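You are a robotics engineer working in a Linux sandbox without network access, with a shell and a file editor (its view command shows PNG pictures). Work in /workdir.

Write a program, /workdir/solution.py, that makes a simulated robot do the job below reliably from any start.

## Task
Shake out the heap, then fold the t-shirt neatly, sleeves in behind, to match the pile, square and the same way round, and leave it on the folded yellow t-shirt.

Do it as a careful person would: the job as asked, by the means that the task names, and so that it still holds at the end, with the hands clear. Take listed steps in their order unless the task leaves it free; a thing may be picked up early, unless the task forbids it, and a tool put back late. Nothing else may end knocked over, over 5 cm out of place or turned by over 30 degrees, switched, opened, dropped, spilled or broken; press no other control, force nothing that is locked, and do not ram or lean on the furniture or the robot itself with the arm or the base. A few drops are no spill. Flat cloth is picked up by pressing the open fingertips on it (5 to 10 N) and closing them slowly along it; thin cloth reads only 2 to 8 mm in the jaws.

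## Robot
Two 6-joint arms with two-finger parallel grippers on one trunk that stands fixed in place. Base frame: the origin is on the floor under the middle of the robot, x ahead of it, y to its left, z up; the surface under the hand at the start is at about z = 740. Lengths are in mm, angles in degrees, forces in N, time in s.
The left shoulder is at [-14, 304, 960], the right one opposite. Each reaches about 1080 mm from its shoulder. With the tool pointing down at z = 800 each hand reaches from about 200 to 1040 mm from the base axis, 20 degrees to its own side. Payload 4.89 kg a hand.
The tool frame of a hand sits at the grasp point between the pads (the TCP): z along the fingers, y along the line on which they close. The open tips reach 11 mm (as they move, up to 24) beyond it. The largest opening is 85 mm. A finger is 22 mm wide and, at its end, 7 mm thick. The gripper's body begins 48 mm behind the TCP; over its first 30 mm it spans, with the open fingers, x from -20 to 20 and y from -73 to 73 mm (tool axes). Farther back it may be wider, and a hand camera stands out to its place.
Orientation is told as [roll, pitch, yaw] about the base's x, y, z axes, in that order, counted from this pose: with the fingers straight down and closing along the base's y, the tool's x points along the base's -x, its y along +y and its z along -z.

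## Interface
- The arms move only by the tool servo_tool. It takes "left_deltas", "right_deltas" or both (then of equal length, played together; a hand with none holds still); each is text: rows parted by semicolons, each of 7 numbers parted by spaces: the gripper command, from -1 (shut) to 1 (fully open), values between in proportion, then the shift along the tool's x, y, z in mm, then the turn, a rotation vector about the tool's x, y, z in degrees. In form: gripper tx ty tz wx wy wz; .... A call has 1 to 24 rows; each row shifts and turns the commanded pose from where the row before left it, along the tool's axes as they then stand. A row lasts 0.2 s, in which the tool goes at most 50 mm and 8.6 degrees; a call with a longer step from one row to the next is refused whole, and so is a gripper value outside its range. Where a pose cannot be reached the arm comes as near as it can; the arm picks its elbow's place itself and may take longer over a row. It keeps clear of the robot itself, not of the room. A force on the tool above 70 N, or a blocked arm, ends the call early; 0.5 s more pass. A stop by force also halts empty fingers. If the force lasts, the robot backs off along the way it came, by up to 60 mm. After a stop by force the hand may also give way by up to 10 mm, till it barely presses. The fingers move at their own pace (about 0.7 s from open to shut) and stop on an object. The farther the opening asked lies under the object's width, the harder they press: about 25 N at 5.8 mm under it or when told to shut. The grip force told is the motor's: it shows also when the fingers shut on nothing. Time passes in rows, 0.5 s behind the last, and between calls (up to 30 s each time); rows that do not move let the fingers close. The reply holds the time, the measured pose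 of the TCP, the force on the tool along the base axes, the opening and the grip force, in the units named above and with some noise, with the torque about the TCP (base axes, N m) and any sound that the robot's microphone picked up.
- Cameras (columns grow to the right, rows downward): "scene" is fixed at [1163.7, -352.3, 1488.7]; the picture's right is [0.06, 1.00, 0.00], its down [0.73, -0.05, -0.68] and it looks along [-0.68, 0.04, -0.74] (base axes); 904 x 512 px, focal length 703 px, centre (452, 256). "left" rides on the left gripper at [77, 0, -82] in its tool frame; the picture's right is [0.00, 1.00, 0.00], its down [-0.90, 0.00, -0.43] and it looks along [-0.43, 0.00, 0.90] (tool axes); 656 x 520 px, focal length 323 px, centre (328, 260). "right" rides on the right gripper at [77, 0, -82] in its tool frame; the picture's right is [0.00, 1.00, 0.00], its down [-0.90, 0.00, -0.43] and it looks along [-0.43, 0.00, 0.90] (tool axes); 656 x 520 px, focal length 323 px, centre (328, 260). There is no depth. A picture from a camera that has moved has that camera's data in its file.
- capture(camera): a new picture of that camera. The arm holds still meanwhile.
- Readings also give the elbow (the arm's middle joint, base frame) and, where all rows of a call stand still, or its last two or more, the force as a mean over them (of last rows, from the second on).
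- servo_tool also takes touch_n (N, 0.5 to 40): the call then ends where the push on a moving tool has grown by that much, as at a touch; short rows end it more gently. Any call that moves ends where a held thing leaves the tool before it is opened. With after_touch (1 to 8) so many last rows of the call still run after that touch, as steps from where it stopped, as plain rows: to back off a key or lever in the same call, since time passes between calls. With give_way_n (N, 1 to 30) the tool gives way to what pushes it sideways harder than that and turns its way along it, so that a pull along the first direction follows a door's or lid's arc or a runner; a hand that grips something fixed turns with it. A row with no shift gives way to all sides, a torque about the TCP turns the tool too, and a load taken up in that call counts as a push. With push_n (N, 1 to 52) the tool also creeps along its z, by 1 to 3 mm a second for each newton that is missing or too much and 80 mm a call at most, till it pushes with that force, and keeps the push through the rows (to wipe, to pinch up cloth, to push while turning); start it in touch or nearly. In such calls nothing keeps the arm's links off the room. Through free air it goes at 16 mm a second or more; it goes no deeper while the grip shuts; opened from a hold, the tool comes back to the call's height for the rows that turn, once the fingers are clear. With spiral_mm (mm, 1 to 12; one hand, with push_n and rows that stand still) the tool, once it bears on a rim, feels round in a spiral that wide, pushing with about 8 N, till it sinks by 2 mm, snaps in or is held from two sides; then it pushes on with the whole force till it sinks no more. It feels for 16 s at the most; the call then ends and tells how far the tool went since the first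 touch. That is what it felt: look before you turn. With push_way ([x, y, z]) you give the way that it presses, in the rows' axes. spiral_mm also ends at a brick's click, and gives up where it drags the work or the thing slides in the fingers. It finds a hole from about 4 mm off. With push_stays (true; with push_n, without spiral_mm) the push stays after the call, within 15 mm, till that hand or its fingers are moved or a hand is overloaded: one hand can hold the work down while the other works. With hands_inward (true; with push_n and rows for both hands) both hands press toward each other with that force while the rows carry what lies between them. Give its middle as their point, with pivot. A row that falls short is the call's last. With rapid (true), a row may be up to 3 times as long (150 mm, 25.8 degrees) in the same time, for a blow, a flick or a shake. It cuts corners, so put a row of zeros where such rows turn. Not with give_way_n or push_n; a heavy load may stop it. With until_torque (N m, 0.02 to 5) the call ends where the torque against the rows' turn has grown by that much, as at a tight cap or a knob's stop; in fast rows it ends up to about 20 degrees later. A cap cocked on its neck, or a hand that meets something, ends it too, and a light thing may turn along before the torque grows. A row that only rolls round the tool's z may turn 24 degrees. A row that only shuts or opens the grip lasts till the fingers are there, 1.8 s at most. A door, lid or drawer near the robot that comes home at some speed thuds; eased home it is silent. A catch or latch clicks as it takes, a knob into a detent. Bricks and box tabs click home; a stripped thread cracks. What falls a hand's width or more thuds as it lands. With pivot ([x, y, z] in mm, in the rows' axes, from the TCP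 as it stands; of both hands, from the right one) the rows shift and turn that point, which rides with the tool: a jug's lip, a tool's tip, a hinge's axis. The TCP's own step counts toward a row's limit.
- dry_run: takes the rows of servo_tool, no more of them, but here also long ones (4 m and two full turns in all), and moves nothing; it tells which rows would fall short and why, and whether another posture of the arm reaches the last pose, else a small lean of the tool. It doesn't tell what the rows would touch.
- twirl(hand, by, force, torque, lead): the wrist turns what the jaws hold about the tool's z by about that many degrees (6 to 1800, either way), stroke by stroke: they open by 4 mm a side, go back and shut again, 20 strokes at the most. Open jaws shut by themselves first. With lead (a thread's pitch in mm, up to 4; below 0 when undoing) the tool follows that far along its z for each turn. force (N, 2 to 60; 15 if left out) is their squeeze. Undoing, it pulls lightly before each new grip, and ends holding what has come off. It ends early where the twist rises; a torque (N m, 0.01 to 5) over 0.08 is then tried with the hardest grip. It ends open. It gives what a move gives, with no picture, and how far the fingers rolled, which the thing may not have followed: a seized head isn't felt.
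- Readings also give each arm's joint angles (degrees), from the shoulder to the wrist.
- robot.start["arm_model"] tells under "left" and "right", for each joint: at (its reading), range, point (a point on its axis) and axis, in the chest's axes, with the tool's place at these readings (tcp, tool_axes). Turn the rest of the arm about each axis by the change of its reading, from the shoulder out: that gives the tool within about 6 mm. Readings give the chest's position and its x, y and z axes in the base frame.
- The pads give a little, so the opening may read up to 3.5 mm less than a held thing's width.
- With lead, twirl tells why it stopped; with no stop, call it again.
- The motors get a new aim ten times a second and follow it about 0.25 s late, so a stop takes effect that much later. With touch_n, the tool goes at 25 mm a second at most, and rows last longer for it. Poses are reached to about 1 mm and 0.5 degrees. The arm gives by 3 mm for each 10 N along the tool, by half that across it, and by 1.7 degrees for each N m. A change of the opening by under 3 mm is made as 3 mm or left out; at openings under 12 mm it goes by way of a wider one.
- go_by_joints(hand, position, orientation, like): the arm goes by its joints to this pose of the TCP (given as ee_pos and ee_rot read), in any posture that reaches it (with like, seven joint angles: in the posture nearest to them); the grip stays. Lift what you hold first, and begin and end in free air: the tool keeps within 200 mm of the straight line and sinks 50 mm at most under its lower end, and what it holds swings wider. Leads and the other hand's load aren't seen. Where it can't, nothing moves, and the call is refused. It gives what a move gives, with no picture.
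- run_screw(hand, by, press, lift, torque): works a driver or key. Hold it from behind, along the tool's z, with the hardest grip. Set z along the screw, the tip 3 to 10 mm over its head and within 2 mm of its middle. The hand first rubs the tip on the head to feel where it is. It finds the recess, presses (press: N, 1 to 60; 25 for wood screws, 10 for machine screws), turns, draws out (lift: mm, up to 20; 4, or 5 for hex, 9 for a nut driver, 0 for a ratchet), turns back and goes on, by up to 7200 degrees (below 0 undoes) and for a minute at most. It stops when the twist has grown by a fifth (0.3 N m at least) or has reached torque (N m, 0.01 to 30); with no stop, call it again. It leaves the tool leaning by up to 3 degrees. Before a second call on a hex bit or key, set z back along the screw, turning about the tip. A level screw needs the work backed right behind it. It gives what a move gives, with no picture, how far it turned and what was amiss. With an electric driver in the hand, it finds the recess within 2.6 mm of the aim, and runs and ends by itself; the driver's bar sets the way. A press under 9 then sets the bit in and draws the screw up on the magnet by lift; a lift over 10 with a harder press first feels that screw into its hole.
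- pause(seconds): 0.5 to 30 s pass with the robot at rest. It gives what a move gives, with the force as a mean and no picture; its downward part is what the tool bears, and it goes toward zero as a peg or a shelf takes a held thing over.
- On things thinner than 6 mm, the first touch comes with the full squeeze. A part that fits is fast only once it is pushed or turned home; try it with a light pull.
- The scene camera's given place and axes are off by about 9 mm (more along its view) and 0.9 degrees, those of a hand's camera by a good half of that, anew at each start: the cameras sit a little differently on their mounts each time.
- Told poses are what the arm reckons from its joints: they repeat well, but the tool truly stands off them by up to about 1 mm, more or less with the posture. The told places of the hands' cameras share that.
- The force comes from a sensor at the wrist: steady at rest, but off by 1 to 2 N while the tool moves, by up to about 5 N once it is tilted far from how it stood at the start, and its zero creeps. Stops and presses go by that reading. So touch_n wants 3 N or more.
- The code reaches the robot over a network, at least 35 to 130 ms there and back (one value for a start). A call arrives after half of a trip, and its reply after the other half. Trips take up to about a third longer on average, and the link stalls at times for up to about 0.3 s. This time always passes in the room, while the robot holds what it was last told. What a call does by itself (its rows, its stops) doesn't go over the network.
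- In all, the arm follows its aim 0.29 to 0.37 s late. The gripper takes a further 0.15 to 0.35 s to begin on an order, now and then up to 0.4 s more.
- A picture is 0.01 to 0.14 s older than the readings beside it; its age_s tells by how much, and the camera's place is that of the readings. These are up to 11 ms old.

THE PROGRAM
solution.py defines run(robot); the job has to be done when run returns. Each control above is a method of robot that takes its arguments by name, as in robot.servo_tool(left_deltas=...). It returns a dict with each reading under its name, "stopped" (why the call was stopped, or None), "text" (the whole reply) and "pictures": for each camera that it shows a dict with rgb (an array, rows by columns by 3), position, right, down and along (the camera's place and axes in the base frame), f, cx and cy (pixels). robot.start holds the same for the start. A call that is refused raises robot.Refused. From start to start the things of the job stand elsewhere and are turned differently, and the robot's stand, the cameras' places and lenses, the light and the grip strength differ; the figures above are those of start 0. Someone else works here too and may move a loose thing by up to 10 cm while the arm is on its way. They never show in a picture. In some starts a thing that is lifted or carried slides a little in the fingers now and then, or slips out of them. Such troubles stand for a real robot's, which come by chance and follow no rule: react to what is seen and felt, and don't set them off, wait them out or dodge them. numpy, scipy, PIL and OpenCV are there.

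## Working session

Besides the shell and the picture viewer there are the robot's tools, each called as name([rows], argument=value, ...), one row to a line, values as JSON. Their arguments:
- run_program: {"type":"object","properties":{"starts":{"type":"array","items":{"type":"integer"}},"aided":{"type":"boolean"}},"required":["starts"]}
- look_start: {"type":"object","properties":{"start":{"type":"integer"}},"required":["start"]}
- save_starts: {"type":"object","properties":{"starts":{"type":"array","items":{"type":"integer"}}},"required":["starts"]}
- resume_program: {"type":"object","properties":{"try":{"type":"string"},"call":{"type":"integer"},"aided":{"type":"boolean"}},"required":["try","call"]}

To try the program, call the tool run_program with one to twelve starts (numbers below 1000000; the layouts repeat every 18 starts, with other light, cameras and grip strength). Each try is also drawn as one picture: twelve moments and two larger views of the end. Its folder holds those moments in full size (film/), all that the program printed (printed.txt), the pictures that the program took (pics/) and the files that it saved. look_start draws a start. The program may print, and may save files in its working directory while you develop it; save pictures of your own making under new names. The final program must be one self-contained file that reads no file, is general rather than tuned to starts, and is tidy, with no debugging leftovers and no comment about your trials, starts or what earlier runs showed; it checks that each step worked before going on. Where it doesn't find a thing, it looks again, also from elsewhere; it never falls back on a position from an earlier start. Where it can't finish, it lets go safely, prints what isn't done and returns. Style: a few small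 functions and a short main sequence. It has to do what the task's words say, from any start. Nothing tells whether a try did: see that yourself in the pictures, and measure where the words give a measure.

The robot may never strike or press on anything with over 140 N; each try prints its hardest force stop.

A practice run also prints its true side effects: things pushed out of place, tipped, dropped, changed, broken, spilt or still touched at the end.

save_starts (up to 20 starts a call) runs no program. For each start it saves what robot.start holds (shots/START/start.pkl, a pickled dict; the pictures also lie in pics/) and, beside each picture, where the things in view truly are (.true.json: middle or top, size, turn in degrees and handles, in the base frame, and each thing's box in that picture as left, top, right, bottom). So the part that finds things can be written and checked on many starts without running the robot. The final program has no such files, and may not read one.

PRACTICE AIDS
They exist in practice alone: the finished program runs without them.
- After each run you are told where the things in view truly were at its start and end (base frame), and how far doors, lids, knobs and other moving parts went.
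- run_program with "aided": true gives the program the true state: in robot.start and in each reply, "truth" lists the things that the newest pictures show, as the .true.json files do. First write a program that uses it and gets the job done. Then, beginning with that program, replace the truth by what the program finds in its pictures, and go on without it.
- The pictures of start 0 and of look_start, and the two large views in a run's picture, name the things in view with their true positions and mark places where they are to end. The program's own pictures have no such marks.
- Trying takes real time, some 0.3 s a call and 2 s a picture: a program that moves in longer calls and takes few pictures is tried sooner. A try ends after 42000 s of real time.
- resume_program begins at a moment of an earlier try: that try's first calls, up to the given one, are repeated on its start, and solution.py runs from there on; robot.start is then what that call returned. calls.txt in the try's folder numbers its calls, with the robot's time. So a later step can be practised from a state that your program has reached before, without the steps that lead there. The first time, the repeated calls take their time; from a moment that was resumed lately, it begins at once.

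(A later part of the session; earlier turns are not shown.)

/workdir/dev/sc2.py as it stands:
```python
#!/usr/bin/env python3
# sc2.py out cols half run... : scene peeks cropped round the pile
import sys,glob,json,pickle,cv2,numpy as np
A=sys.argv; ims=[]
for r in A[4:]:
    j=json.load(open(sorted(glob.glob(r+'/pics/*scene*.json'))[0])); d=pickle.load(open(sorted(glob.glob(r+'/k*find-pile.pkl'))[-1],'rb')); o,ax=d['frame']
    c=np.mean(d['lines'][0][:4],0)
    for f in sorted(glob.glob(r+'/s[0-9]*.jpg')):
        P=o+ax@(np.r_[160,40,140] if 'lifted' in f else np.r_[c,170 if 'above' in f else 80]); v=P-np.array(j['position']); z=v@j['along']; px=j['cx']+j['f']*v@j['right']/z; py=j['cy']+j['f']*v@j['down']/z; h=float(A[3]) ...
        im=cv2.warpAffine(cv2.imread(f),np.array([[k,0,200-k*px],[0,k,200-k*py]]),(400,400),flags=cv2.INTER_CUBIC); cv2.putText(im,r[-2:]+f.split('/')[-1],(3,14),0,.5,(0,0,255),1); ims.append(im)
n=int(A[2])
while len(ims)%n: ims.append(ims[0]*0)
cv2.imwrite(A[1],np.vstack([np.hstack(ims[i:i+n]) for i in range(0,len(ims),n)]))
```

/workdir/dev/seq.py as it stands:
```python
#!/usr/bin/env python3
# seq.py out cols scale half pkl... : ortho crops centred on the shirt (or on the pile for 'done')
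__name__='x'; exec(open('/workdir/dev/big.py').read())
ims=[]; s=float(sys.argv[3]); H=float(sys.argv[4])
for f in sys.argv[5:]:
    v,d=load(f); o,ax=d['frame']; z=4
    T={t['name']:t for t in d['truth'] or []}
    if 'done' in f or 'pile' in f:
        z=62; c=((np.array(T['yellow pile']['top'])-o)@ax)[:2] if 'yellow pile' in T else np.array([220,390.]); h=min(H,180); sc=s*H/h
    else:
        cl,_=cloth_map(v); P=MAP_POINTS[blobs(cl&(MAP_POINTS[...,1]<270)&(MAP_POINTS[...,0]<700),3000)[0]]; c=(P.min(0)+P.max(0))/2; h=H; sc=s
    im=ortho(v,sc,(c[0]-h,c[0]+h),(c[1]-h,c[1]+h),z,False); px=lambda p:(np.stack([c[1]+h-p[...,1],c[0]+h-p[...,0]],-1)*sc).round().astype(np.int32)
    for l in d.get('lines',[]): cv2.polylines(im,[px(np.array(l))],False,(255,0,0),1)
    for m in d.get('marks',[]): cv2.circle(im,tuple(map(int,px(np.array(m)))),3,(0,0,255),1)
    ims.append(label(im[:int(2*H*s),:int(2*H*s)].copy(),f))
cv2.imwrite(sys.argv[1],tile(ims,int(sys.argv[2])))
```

View /workdir/dev/v.png

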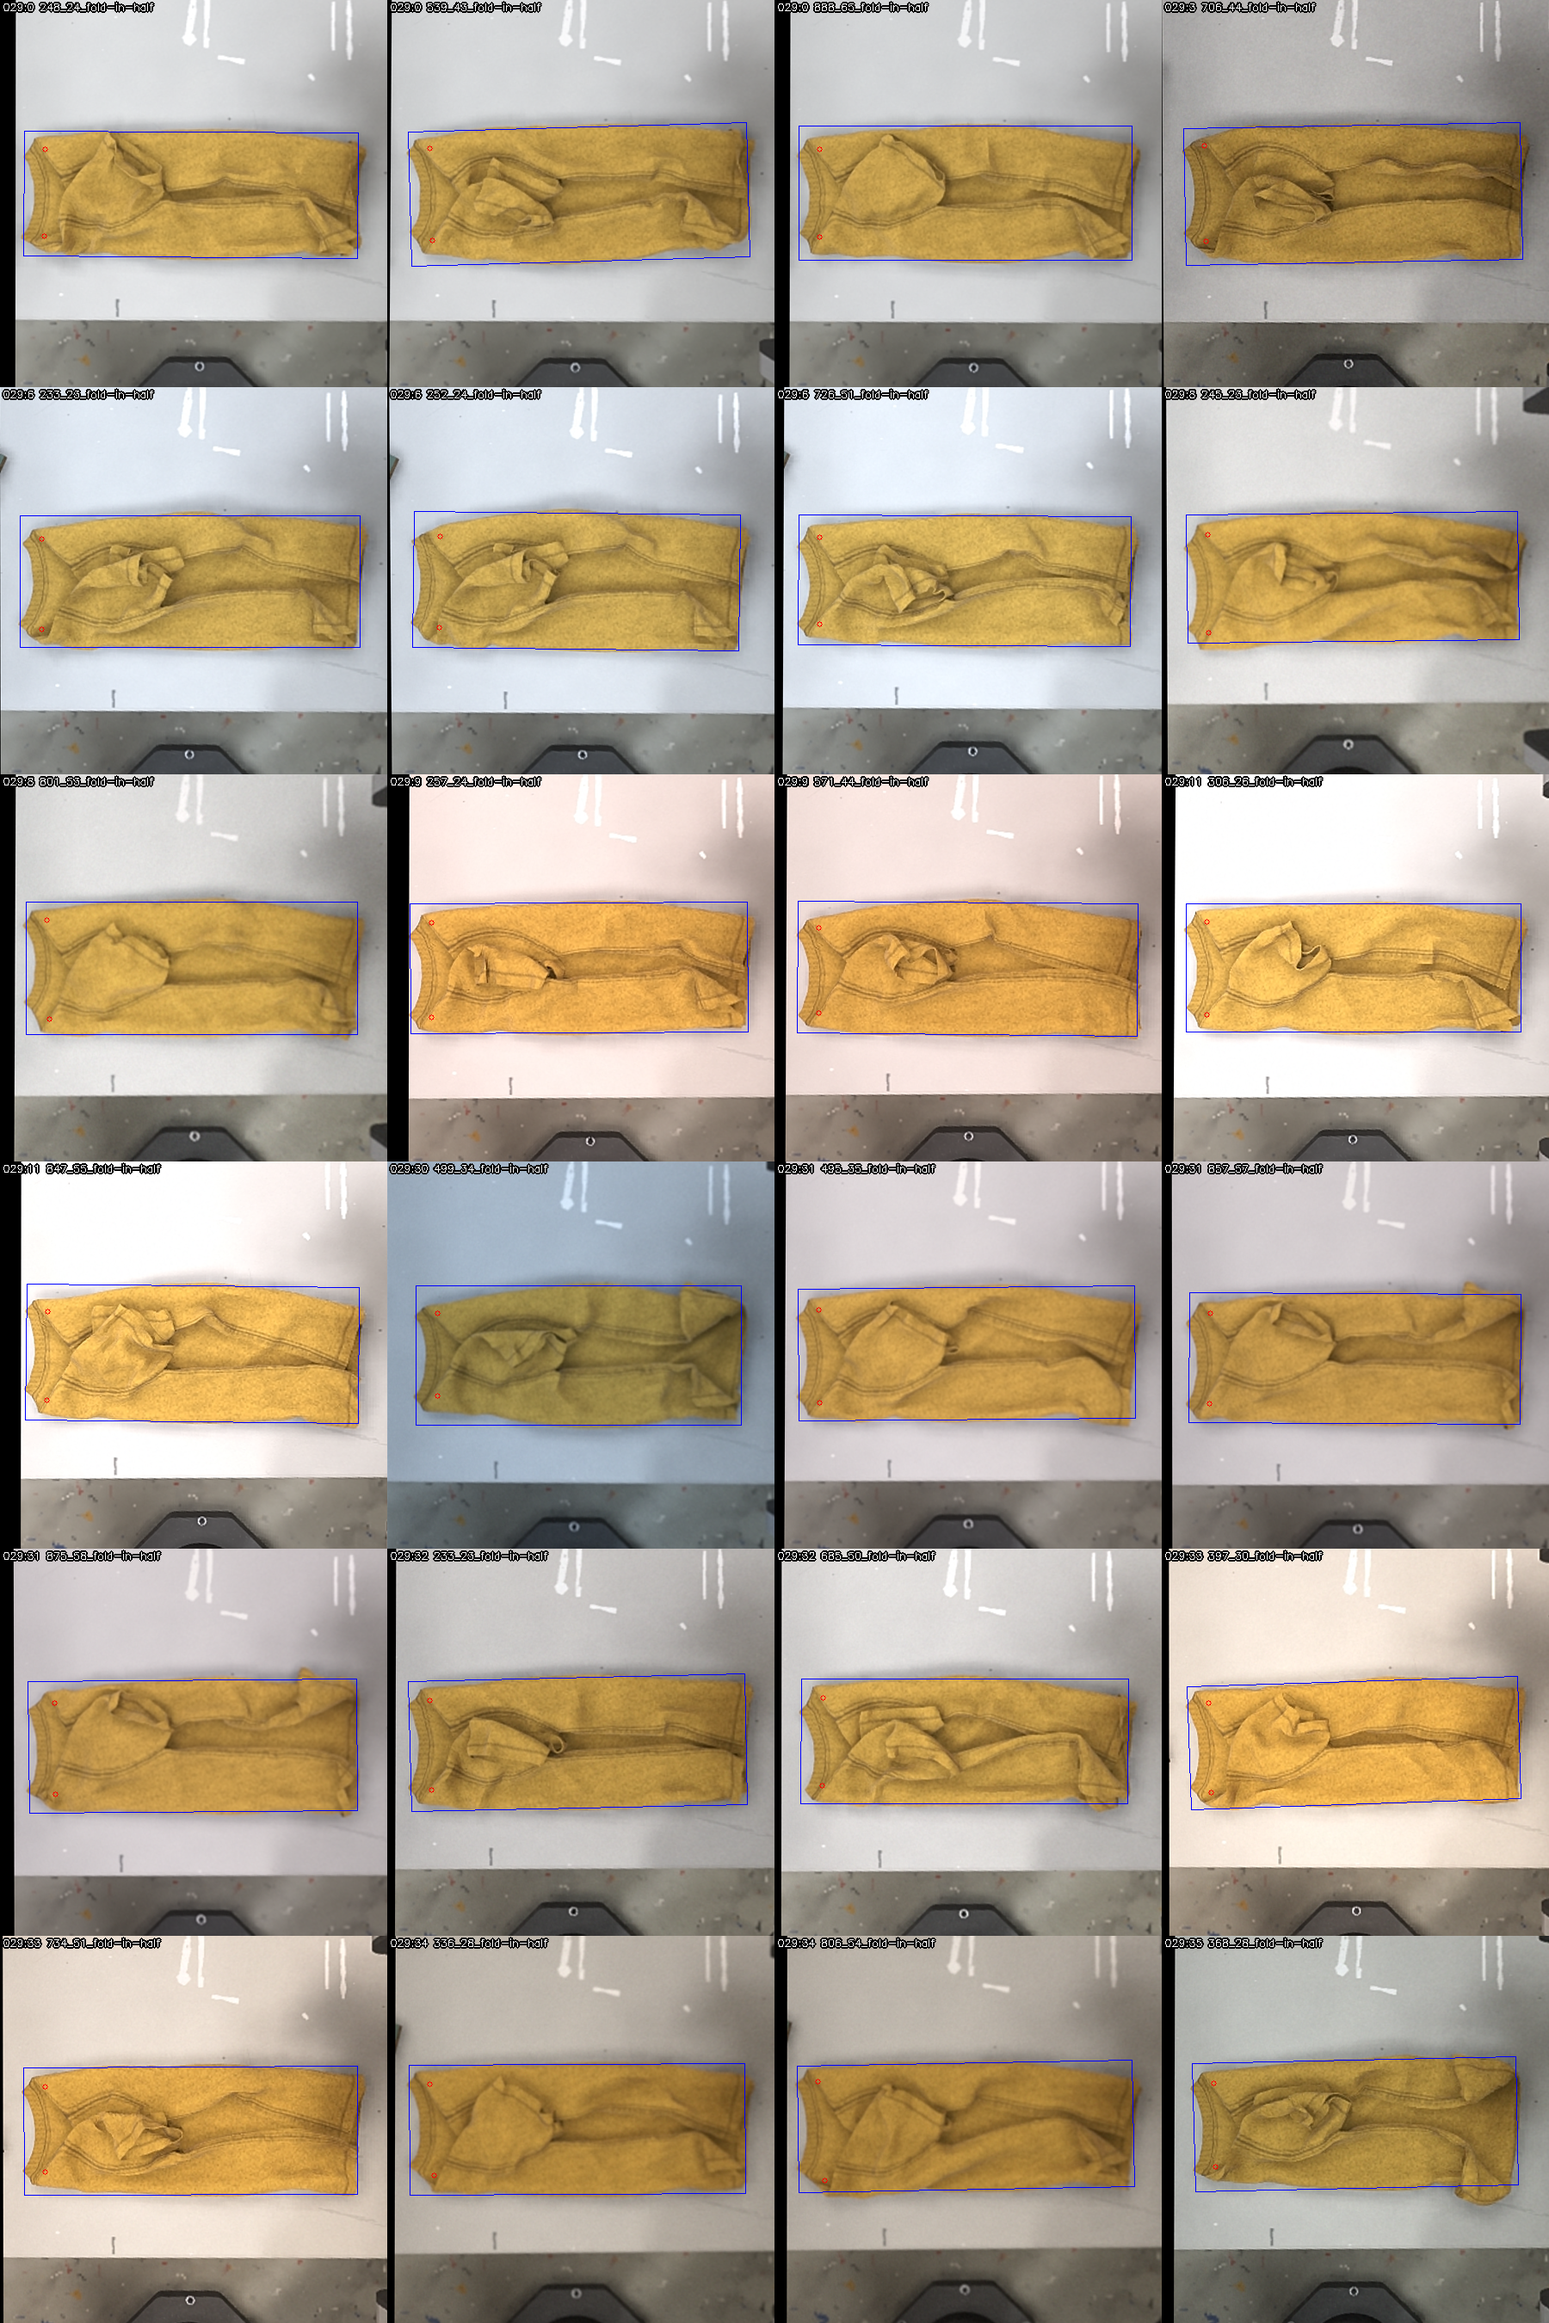

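```bash
cd /workdir; for s in 0 3 6 11 32; do echo == $s; grep "^pose\|STACK.*\(slide_nearer\|fold_in_half\)" runs/029_start$s/log.txt | sed "s/STACK .*'\]//" | head -14| cut -c1-170; done; python3 dev/seq.py dev/v.png 6 0.55 280 $(for s in 0 3 6 11 32 33; do ls -v runs/029_start$s/k*fold-flap.pkl | head -4; ls -v runs/029_start$s/k*slide-nearer.pkl | head -1;  ls -v runs/029_start$s/k*fold-in-half.pkl | head -1; done)
```

```text
== 0
pose [226.4  16.   -1.8] widths [[-152.0, 158.0], [-160.0, 161.0], [-163.0, 161.0], [-219.0, 208.0], [-152.0, 145.0]]
pose [231.4   9.2  -1.8] widths [[-150.0, 75.0], [-159.0, 81.0], [-163.0, 96.0], [-224.0, 178.0], [-151.0, 111.0]]
pose [230.3   8.   -1.8] widths [[-148.0, 76.0], [-158.0, 83.0], [-161.0, 83.0], [-220.0, 73.0], [-150.0, 72.0]]
pose [225.    5.1  -1.8] widths [[-50.0, 97.0], [-60.0, 99.0], [-67.0, 93.0], [-163.0, 81.0], [-102.0, 74.0]]
 [253.5   2.6] 86.7 [159.8 437.1] out 5 print 0.0  W [-72  73] [-78  80] [-81  80] [-78  78] [-72  70]
 [214.7  13.4] 97.0 [164.5 428.8] out 4 print 0.0  W [-69  76] [-78  82] [-83  82] [-80  80] [-65  75]
 [157.2   5.9] 89.6 [162.1 431.5] out 8 print 0.0  W [-76  68] [-78  80] [-81  82] [-78  78] [-74  74]
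pose [217.7   8.7  -0.7] widths [[-156.0, 157.0], [-160.0, 158.0], [-161.0, 157.0], [-191.0, 198.0], [-140.0, 151.0]]
pose [227.6   0.   -0.7] widths [[-153.0, 79.0], [-161.0, 79.0], [-165.0, 89.0], [-197.0, 179.0], [-155.0, 110.0]]
pose [223.8   3.4  -0.7] widths [[-149.0, 83.0], [-158.0, 84.0], [-161.0, 87.0], [-193.0, 85.0], [-143.0, 74.0]]
pose [221.2  -0.4  -0.7] widths [[-74.0, 80.0], [-79.0, 86.0], [-84.0, 87.0], [-184.0, 86.0], [-114.0, 76.0]]
 [238.9 -12.7] 83.2 [173.6 438.6] out 6 print 0.0  W [-68  81] [-80  85] [-89  87] [-83  87] [-74  78]
 [158.7  -9.1] 91.6 [173.6 436.7] out 8 print 0.0  W [-68  76] [-77  84] [-88  87] [-84  88] [-72  79]
pose [238.4  17.3 353.9] widths [[-147.0, 153.0], [-157.0, 156.0], [-162.0, 157.0], [-210.0, 189.0], [-149.0, 156.0]]
== 3
pose [220.2   6.3  -0.3] widths [[-153.0, 153.0], [-160.0, 156.0], [-160.0, 160.0], [-187.0, 215.0], [-162.0, 162.0]]
pose [224.9   1.9  -0.3] widths [[-150.0, 84.0], [-158.0, 88.0], [-160.0, 94.0], [-188.0, 198.0], [-164.0, 130.0]]
pose [219.9   5.3  -0.3] widths [[-147.0, 88.0], [-153.0, 91.0], [-156.0, 92.0], [-185.0, 88.0], [-154.0, 81.0]]
pose [214.8  -0.8  -0.3] widths [[-79.0, 83.0], [-81.0, 91.0], [-87.0, 94.0], [-167.0, 91.0], [-113.0, 84.0]]
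 [230.9  -5.2] 84.4 [180.  439.9] out 4 print 0.0  W [-75  84] [-86  89] [-90  91] [-86  88] [-72  79]
 [159.2  -2.5] 91.0 [176.4 435.1] out 9 print 0.0  W [-86  73] [-84  84] [-89  89] [-88  87] [-78  78]
== 6
pose [215.   10.9  -2.2] widths [[-156.0, 156.0], [-157.0, 161.0], [-158.0, 162.0], [-195.0, 197.0], [-155.0, 142.0]]
pose [230.   -2.5  -2.2] widths [[-161.0, 73.0], [-166.0, 75.0], [-168.0, 97.0], [-213.0, 175.0], [-178.0, 105.0]]
pose [223.3   2.2  -2.2] widths [[-154.0, 81.0], [-159.0, 85.0], [-161.0, 85.0], [-203.0, 78.0], [-164.0, 71.0]]
pose [218.1  -0.   -2.2] widths [[-76.0, 85.0], [-81.0, 90.0], [-83.0, 90.0], [-165.0, 82.0], [-115.0, 73.0]]
 [239.4  -5.9] 82.5 [172.8 437.9] out 7 print 0.0  W [-78  80] [-86  85] [-87  91] [-85  84] [-76  72]
 [159.  -3.] 90.0 [170. 438.] out 8 print 0.0  W [-84  73] [-85  82] [-86  89] [-83  81] [-79  69]
 [161.9   4.1] 89.4 [175.1 420.9] out 11 print 0.0  W [-86  73] [-87  84] [-88  90] [-85  85] [-82  70]
pose [225.2  15.6  -1.9] widths [[-159.0, 157.0], [-160.0, 157.0], [-162.0, 160.0], [-199.0, 195.0], [-156.0, 160.0]]
pose [241.4  -0.5  -1.9] widths [[-160.0, 79.0], [-166.0, 77.0], [-170.0, 92.0], [-213.0, 175.0], [-186.0, 117.0]]
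pose [232.6   5.7  -1.9] widths [[-152.0, 88.0], [-157.0, 91.0], [-161.0, 86.0], [-202.0, 83.0], [-165.0, 81.0]]
pose [229.9   4.9  -1.9] widths [[-72.0, 83.0], [-72.0, 90.0], [-73.0, 91.0], [-157.0, 86.0], [-108.0, 83.0]]
 [259.9  -1.1] 81.2 [165.9 434.5] out 7 print 0.0  W [-79  74] [-81  83] [-84  83] [-80  80] [-71  75]
 [209.2  14.2] 95.8 [169.9 431.8] out 5 print 0.0  W [-76  76] [-81  85] [-85  86] [-79  81] [-66  75]
 [156.2   8. ] 89.7 [167.8 428.3] out 8 print 0.0  W [-80  70] [-82  82] [-84  84] [-78  79] [-74  71]
== 11
pose [233.3  10.3 354.9] widths [[-161.0, 156.0], [-164.0, 156.0], [-166.0, 157.0], [-216.0, 203.0], [-149.0, 155.0]]
pose [237.9   3.1 354.9] widths [[-152.0, 78.0], [-157.0, 83.0], [-162.0, 90.0], [-220.0, 187.0], [-146.0, 119.0]]
pose [235.    6.2 354.9] widths [[-149.0, 81.0], [-154.0, 87.0], [-160.0, 87.0], [-217.0, 79.0], [-137.0, 76.0]]
pose [230.7   0.6 354.9] widths [[-64.0, 81.0], [-71.0, 89.0], [-82.0, 89.0], [-172.0, 81.0], [-107.0, 78.0]]
 [248.1  -5.4] 82.2 [163.9 436.2] out 5 print 0.0  W [-73  72] [-80  81] [-83  83] [-78  80] [-76  76]
 [210.8   2.4] 92.6 [167.2 430.9] out 5 print 0.0  W [-71  75] [-80  83] [-85  84] [-79  81] [-72  78]
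 [162.5  -2. ] 90.0 [165. 432.] out 6 print 0.0  W [-82  66] [-78  80] [-84  84] [-76  80] [-78  74]
pose [249.6  15.2 353.9] widths [[-146.0, 151.0], [-157.0, 156.0], [-161.0, 158.0], [-225.0, 185.0], [-146.0, 154.0]]
pose [254.4   8.6 353.9] widths [[-149.0, 74.0], [-158.0, 76.0], [-162.0, 91.0], [-226.0, 172.0], [-153.0, 121.0]]
pose [255.5  10.4 353.9] widths [[-151.0, 75.0], [-159.0, 79.0], [-162.0, 88.0], [-227.0, 81.0], [-147.0, 70.0]]
pose [250.9   9.9 353.9] widths [[-84.0, 78.0], [-84.0, 89.0], [-84.0, 94.0], [-184.0, 86.0], [-109.0, 74.0]]
 [279.5   2.7] 77.0 [176.8 437.6] out 7 print 0.0  W [-85  71] [-88  83] [-89  91] [-87  82] [-83  67]
 [217.1  18.3] 94.7 [177.5 424. ] out 8 print 0.0  W [-84  72] [-87  85] [-89  91] [-84  83] [-76  65]
 [156.1   8.8] 89.5 [175.5 429.5] out 5 print 0.0  W [-91  65] [-83  84] [-88  90] [-85  83] [-81  67]
== 32
pose [220.8  13.6 357. ] widths [[-155.0, 159.0], [-157.0, 165.0], [-160.0, 166.0], [-188.0, 205.0], [-156.0, 147.0]]
pose [227.9   5.5 357. ] widths [[-150.0, 79.0], [-157.0, 83.0], [-160.0, 88.0], [-192.0, 175.0], [-156.0, 110.0]]
pose [226.5   5.6 357. ] widths [[-150.0, 81.0], [-155.0, 86.0], [-158.0, 89.0], [-191.0, 83.0], [-155.0, 73.0]]
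pose [223.    0.4 357. ] widths [[-75.0, 78.0], [-80.0, 85.0], [-80.0, 87.0], [-173.0, 81.0], [-115.0, 75.0]]
 [227.8  -9.7] 86.0 [167.4 437. ] out 8 print 0.0  W [-75  76] [-81  82] [-84  84] [-81  81] [-75  76]
 [160.8  -7.7] 91.3 [168.7 433.9] out 9 print 0.0  W [-79  73] [-81  81] [-85  85] [-82  83] [-75  75]
pose [234.1   6.2 355.7] widths [[-155.0, 161.0], [-161.0, 159.0], [-165.0, 156.0], [-206.0, 191.0], [-128.0, 158.0]]
pose [238.7  -2.6 355.7] widths [[-147.0, 80.0], [-157.0, 82.0], [-163.0, 94.0], [-206.0, 185.0], [-135.0, 127.0]]
pose [238.7   0.1 355.7] widths [[-148.0, 80.0], [-157.0, 84.0], [-163.0, 91.0], [-206.0, 87.0], [-128.0, 83.0]]
pose [233.8  -3.6 355.7] widths [[-59.0, 90.0], [-58.0, 96.0], [-63.0, 98.0], [-141.0, 91.0], [-95.0, 85.0]]
 [264.5 -11. ] 82.6 [163.6 431.9] out 4 print 0.0  W [-79  69] [-79  76] [-82  84] [-83  80] [-77  73]
 [212.1   0.5] 96.4 [165.9 420.7] out 5 print 0.0  W [-74  72] [-77  77] [-84  84] [-82  79] [-62  74]
 [165.5  -5. ] 89.9 [161.  422.1] out 10 print 0.0  W [-85  60] [-76  76] [-81  83] [-82  78] [-78  70]
```

View /workdir/dev/v.png

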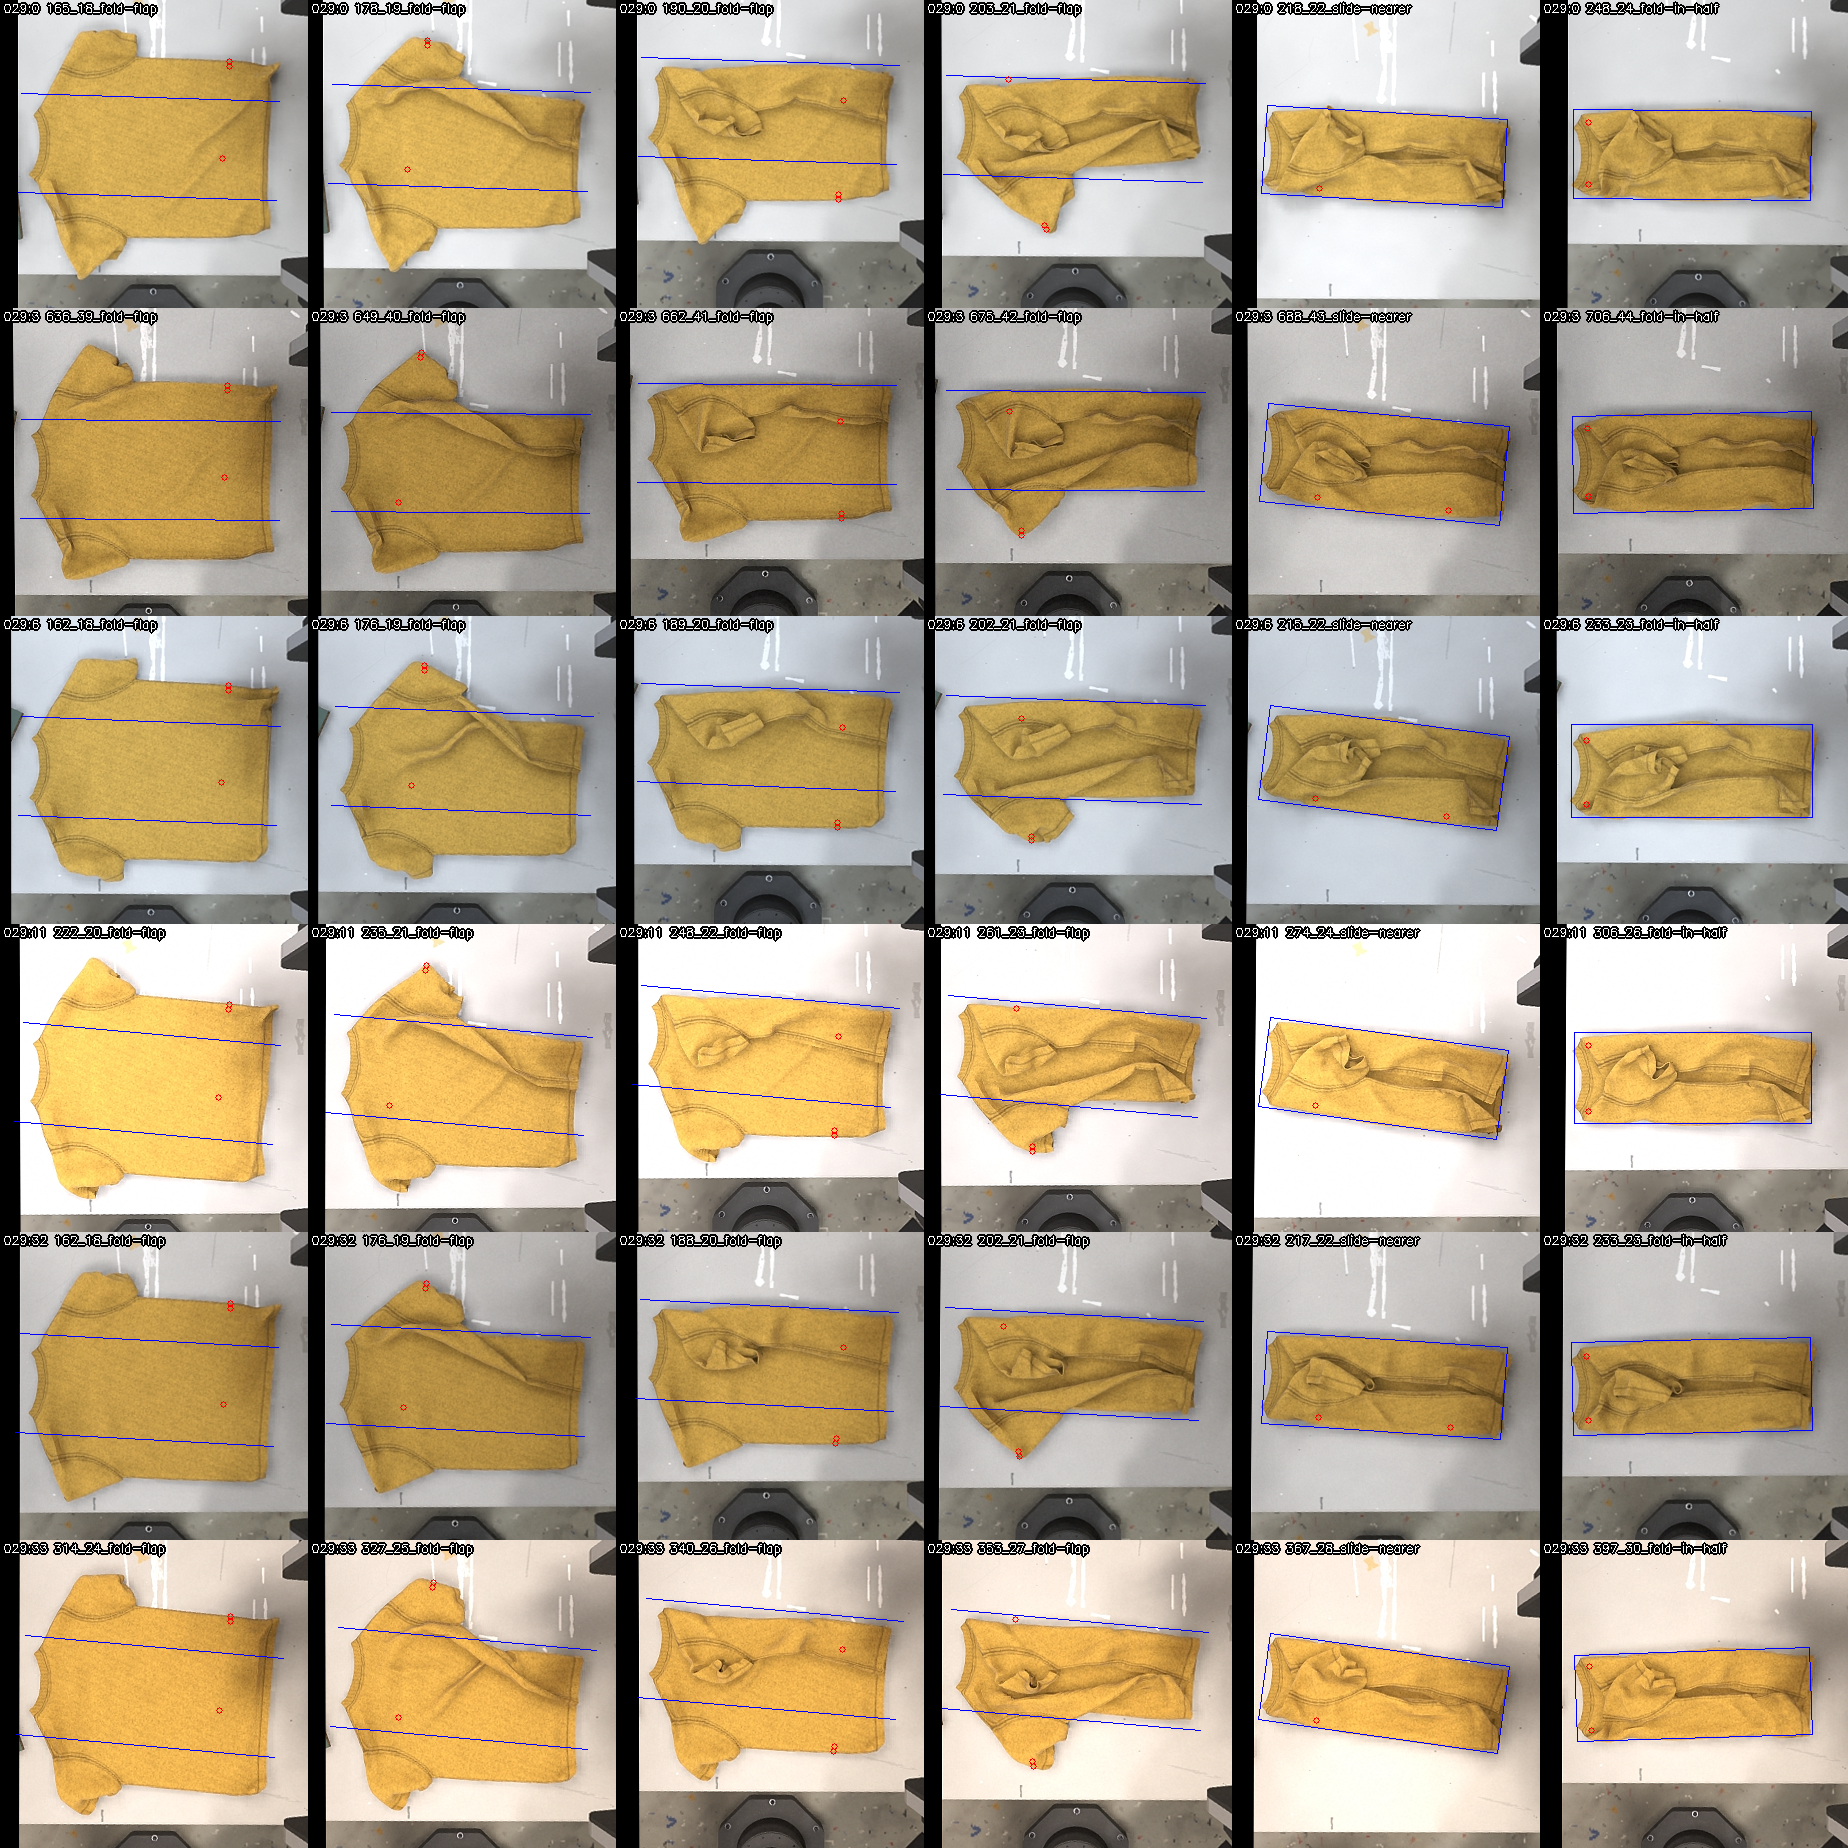

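```bash
cd /workdir; for s in 0 11 31 33 34; do echo == $s; grep -A2 "^above\|^rest\|^out\|^done" runs/029_start$s/log.txt | grep "ONPILE\|^above\|^rest\|^out\|^done" | sed 's/ #.*//' | tr -d '\n' | sed 's/\(above\|rest\|out\|done\)/\n\1/g; s/  */ /g; s/ONPILE hem [^s]*//g'; echo; done; sed -i "s#glob.glob(r+'/s\[0-9\]\*.jpg')#glob.glob(r+'/s[0-9]*'+os.environ.get('TAG','')+'.jpg')#; s/^import sys,/import os,sys,/" dev/sc2.py; TAG=above python3 dev/sc2.py dev/v.png 6 170 $(ls -dv runs/029_*)
```

```text
== 0

above slv [[-4, -40, 215], [0, -27, 179]] neck [36, -4, 81] corners [[-26, 72, 241], [-29, -88, 98], [58, -76, 100], [42, 75, 91]] thick 282.0
rest slv [[-31, -48, 9], [7, -33, 19]] neck [100, 11, 6] corners [[-99, 76, 32], [-108, -78, 25], [87, -83, 15], [81, 93, 12]] thick 47.0
out slv [[-31, -48, 9], [7, -33, 18]] neck [100, 11, 5] corners [[-110, 74, 22], [-110, -81, 13], [87, -83, 14], [81, 93, 8]] thick 41.0
done slv [[-31, -48, 9], [7, -33, 16]] neck [100, 11, 6] corners [[-110, 75, 19], [-111, -83, 10], [87, -83, 15], [81, 93, 8]] thick 41.0
above slv [[-7, -53, 165], [-6, -5, 157]] neck [26, -15, 84] corners [[-34, 80, 95], [-42, -66, 252], [35, -103, 98], [20, 82, 94]] thick 283.0
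rest slv [[31, -48, 11], [31, -10, 14]] neck [97, 0, 1] corners [[-107, 75, 28], [-109, -80, 20], [80, -112, -3], [75, 105, 6]] thick 48.0
out slv [[31, -48, 11], [31, -10, 13]] neck [97, 0, 1] corners [[-118, 76, 18], [-108, -86, 14], [80, -112, -4], [76, 106, 4]] thick 36.0
done slv [[32, -49, 10], [31, -11, 9]] neck [97, -1, 1] corners [[-118, 75, 17], [-109, -86, 12], [80, -112, -5], [76, 106, 6]] thick 34.0
above slv [[-24, -13, 124], [-16, 25, 132]] neck [27, -13, 66] corners [[-27, 73, 258], [-44, -77, 253], [38, -99, 77], [34, 61, 70]] thick 283.0
rest slv [[73, 7, 10], [35, 27, 12]] neck [105, 1, 1] corners [[-107, 74, 23], [-113, -83, 33], [96, -113, 12], [93, 85, 5]] thick 48.0
out slv [[73, 7, 9], [35, 27, 11]] neck [105, 1, 1] corners [[-116, 73, 10], [-115, -88, 19], [96, -114, 9], [93, 85, 4]] thick 35.0
done slv [[73, 7, 9], [37, 25, 9]] neck [105, 0, 1] corners [[-118, 73, 9], [-116, -89, 17], [95, -115, 8], [93, 85, 5]] thick 33.0
== 11

above slv [[-44, 27, 113], [-20, -25, 119]] neck [-7, 10, 69] corners [[-62, 85, 87], [-65, -74, 254], [14, -93, 78], [8, 87, 84]] thick 287.0
rest slv [[62, 7, 6], [42, -22, 18]] neck [100, 19, 1] corners [[-105, 78, 11], [-107, -82, 17], [93, -110, 1], [79, 111, 11]] thick 45.0
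out slv [[62, 7, 6], [43, -22, 17]] neck [100, 19, 1] corners [[-118, 74, 28], [-108, -85, 11], [93, -110, 0], [79, 111, 9]] thick 37.0
done slv [[62, 7, 6], [43, -24, 15]] neck [100, 18, 1] corners [[-120, 74, 27], [-108, -86, 8], [94, -110, 0], [80, 110, 10]] thick 35.0
above slv [[-46, -44, 128], [-40, 50, 176]] neck [-8, -5, 63] corners [[-76, -76, 256], [-3, -91, 71], [12, 88, 93], [-54, 76, 275]] thick 286.0
rest slv [[33, -55, 8], [8, 35, 10]] neck [106, -11, 4] corners [[-108, 85, 30], [-117, -84, 22], [91, -110, -8], [88, 94, 3]] thick 42.0
out slv [[34, -55, 8], [9, 35, 10]] neck [106, -11, 4] corners [[-113, 85, 26], [-118, -87, 17], [91, -110, -10], [90, 94, 1]] thick 37.0
done slv [[34, -56, 9], [9, 35, 9]] neck [106, -11, 4] corners [[-113, 84, 27], [-117, -88, 17], [90, -111, -13], [91, 94, 1]] thick 37.0
== 31

above slv [[-7, 32, 131], [3, 6, 142]] neck [23, 7, 76] corners [[-22, -82, 253], [49, -81, 102], [26, 99, 96], [-38, 69, 225]] thick 295.0
rest slv [[57, 31, 10], [33, 1, 15]] neck [100, 9, 1] corners [[-106, -82, 5], [102, -100, 11], [73, 108, 10], [-106, 86, 37]] thick 50.0
out slv [[57, 31, 9], [34, 2, 15]] neck [100, 8, 1] corners [[-102, -83, 1], [102, -101, 9], [73, 108, 7], [-118, 86, 22]] thick 38.0
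done slv [[57, 31, 8], [34, 1, 14]] neck [100, 8, 1] corners [[-102, -86, 10], [103, -101, 8], [74, 108, 6], [-119, 85, 20]] thick 35.0
above 
rest slv [[66, -64, 1], [26, -6, 14]] neck [98, 18, 1] corners [[-104, -87, 20], [113, -72, 21], [80, 99, 1], [-110, 73, 38]] thick 49.0
out slv [[66, -64, 1], [28, -6, 14]] neck [98, 18, 1] corners [[-105, -91, 8], [114, -74, 15], [81, 100, 0], [-118, 74, 25]] thick 39.0
done slv [[67, -66, 1], [28, -6, 13]] neck [99, 18, 1] corners [[-105, -91, 8], [114, -76, 13], [83, 101, -1], [-119, 72, 24]] thick 37.0
== 33

above slv [[-63, -107, 207], [-49, 32, 167]] neck [-9, -18, 78] corners [[-67, 69, 203], [-72, -102, 97], [14, -104, 113], [1, 64, 78]] thick 282.0
rest slv [[-6, -110, -4], [18, 28, 7]] neck [105, 9, 1] corners [[-101, 74, 14], [-107, -70, 26], [82, -110, 19], [91, 95, 20]] thick 46.0
out slv [[-6, -110, -4], [18, 27, 8]] neck [105, 9, 1] corners [[-113, 68, 21], [-107, -71, 30], [83, -110, 15], [92, 96, 16]] thick 43.0
done slv [[-6, -112, -4], [18, 27, 8]] neck [105, 11, 1] corners [[-116, 69, 16], [-106, -73, 26], [91, -102, 26], [92, 97, 14]] thick 37.0
above slv [[-41, -28, 155], [-17, -20, 170]] neck [2, 3, 78] corners [[-66, 78, 226], [-63, -83, 228], [7, -96, 99], [0, 83, 85]] thick 286.0
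rest slv [[31, -40, 8], [9, -15, 16]] neck [103, 19, 5] corners [[-111, 76, 32], [-106, -80, 19], [100, -96, 12], [76, 112, 5]] thick 45.0
out slv [[31, -41, 8], [10, -15, 16]] neck [103, 18, 5] corners [[-118, 76, 24], [-107, -84, 13], [101, -99, 10], [76, 111, 3]] thick 38.0
done slv [[32, -42, 8], [9, -15, 15]] neck [102, 18, 5] corners [[-119, 76, 23], [-108, -86, 12], [100, -99, 10], [76, 111, 2]] thick 36.0
== 34

above 
rest slv [[-33, -14, 11], [0, 7, 8]] neck [84, 4, 1] corners [[-107, -78, 22], [96, -67, 27], [83, 84, 9], [-100, 79, 30]] thick 51.0
out slv [[-33, -14, 11], [1, 8, 8]] neck [87, 5, 1] corners [[-108, -86, 11], [97, -69, 24], [86, 83, 7], [-110, 77, 18]] thick 45.0
done slv [[-32, -13, 11], [0, 7, 7]] neck [92, 5, 2] corners [[-108, -86, 10], [97, -71, 19], [86, 83, 7], [-112, 76, 18]] thick 39.0
above 
rest slv [[50, 12, 9], [14, 65, 11]] neck [103, 21, 1] corners [[-104, -76, 21], [92, -98, 3], [84, 109, 16], [-109, 78, 22]] thick 49.0
out slv [[51, 13, 10], [15, 64, 10]] neck [103, 21, 1] corners [[-110, -78, 23], [94, -95, 10], [85, 110, 13], [-112, 79, 17]] thick 40.0
done slv [[51, 13, 10], [18, 64, 9]] neck [103, 22, 1] corners [[-109, -78, 24], [94, -95, 9], [84, 113, 10], [-112, 79, 17]] thick 39.0
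```

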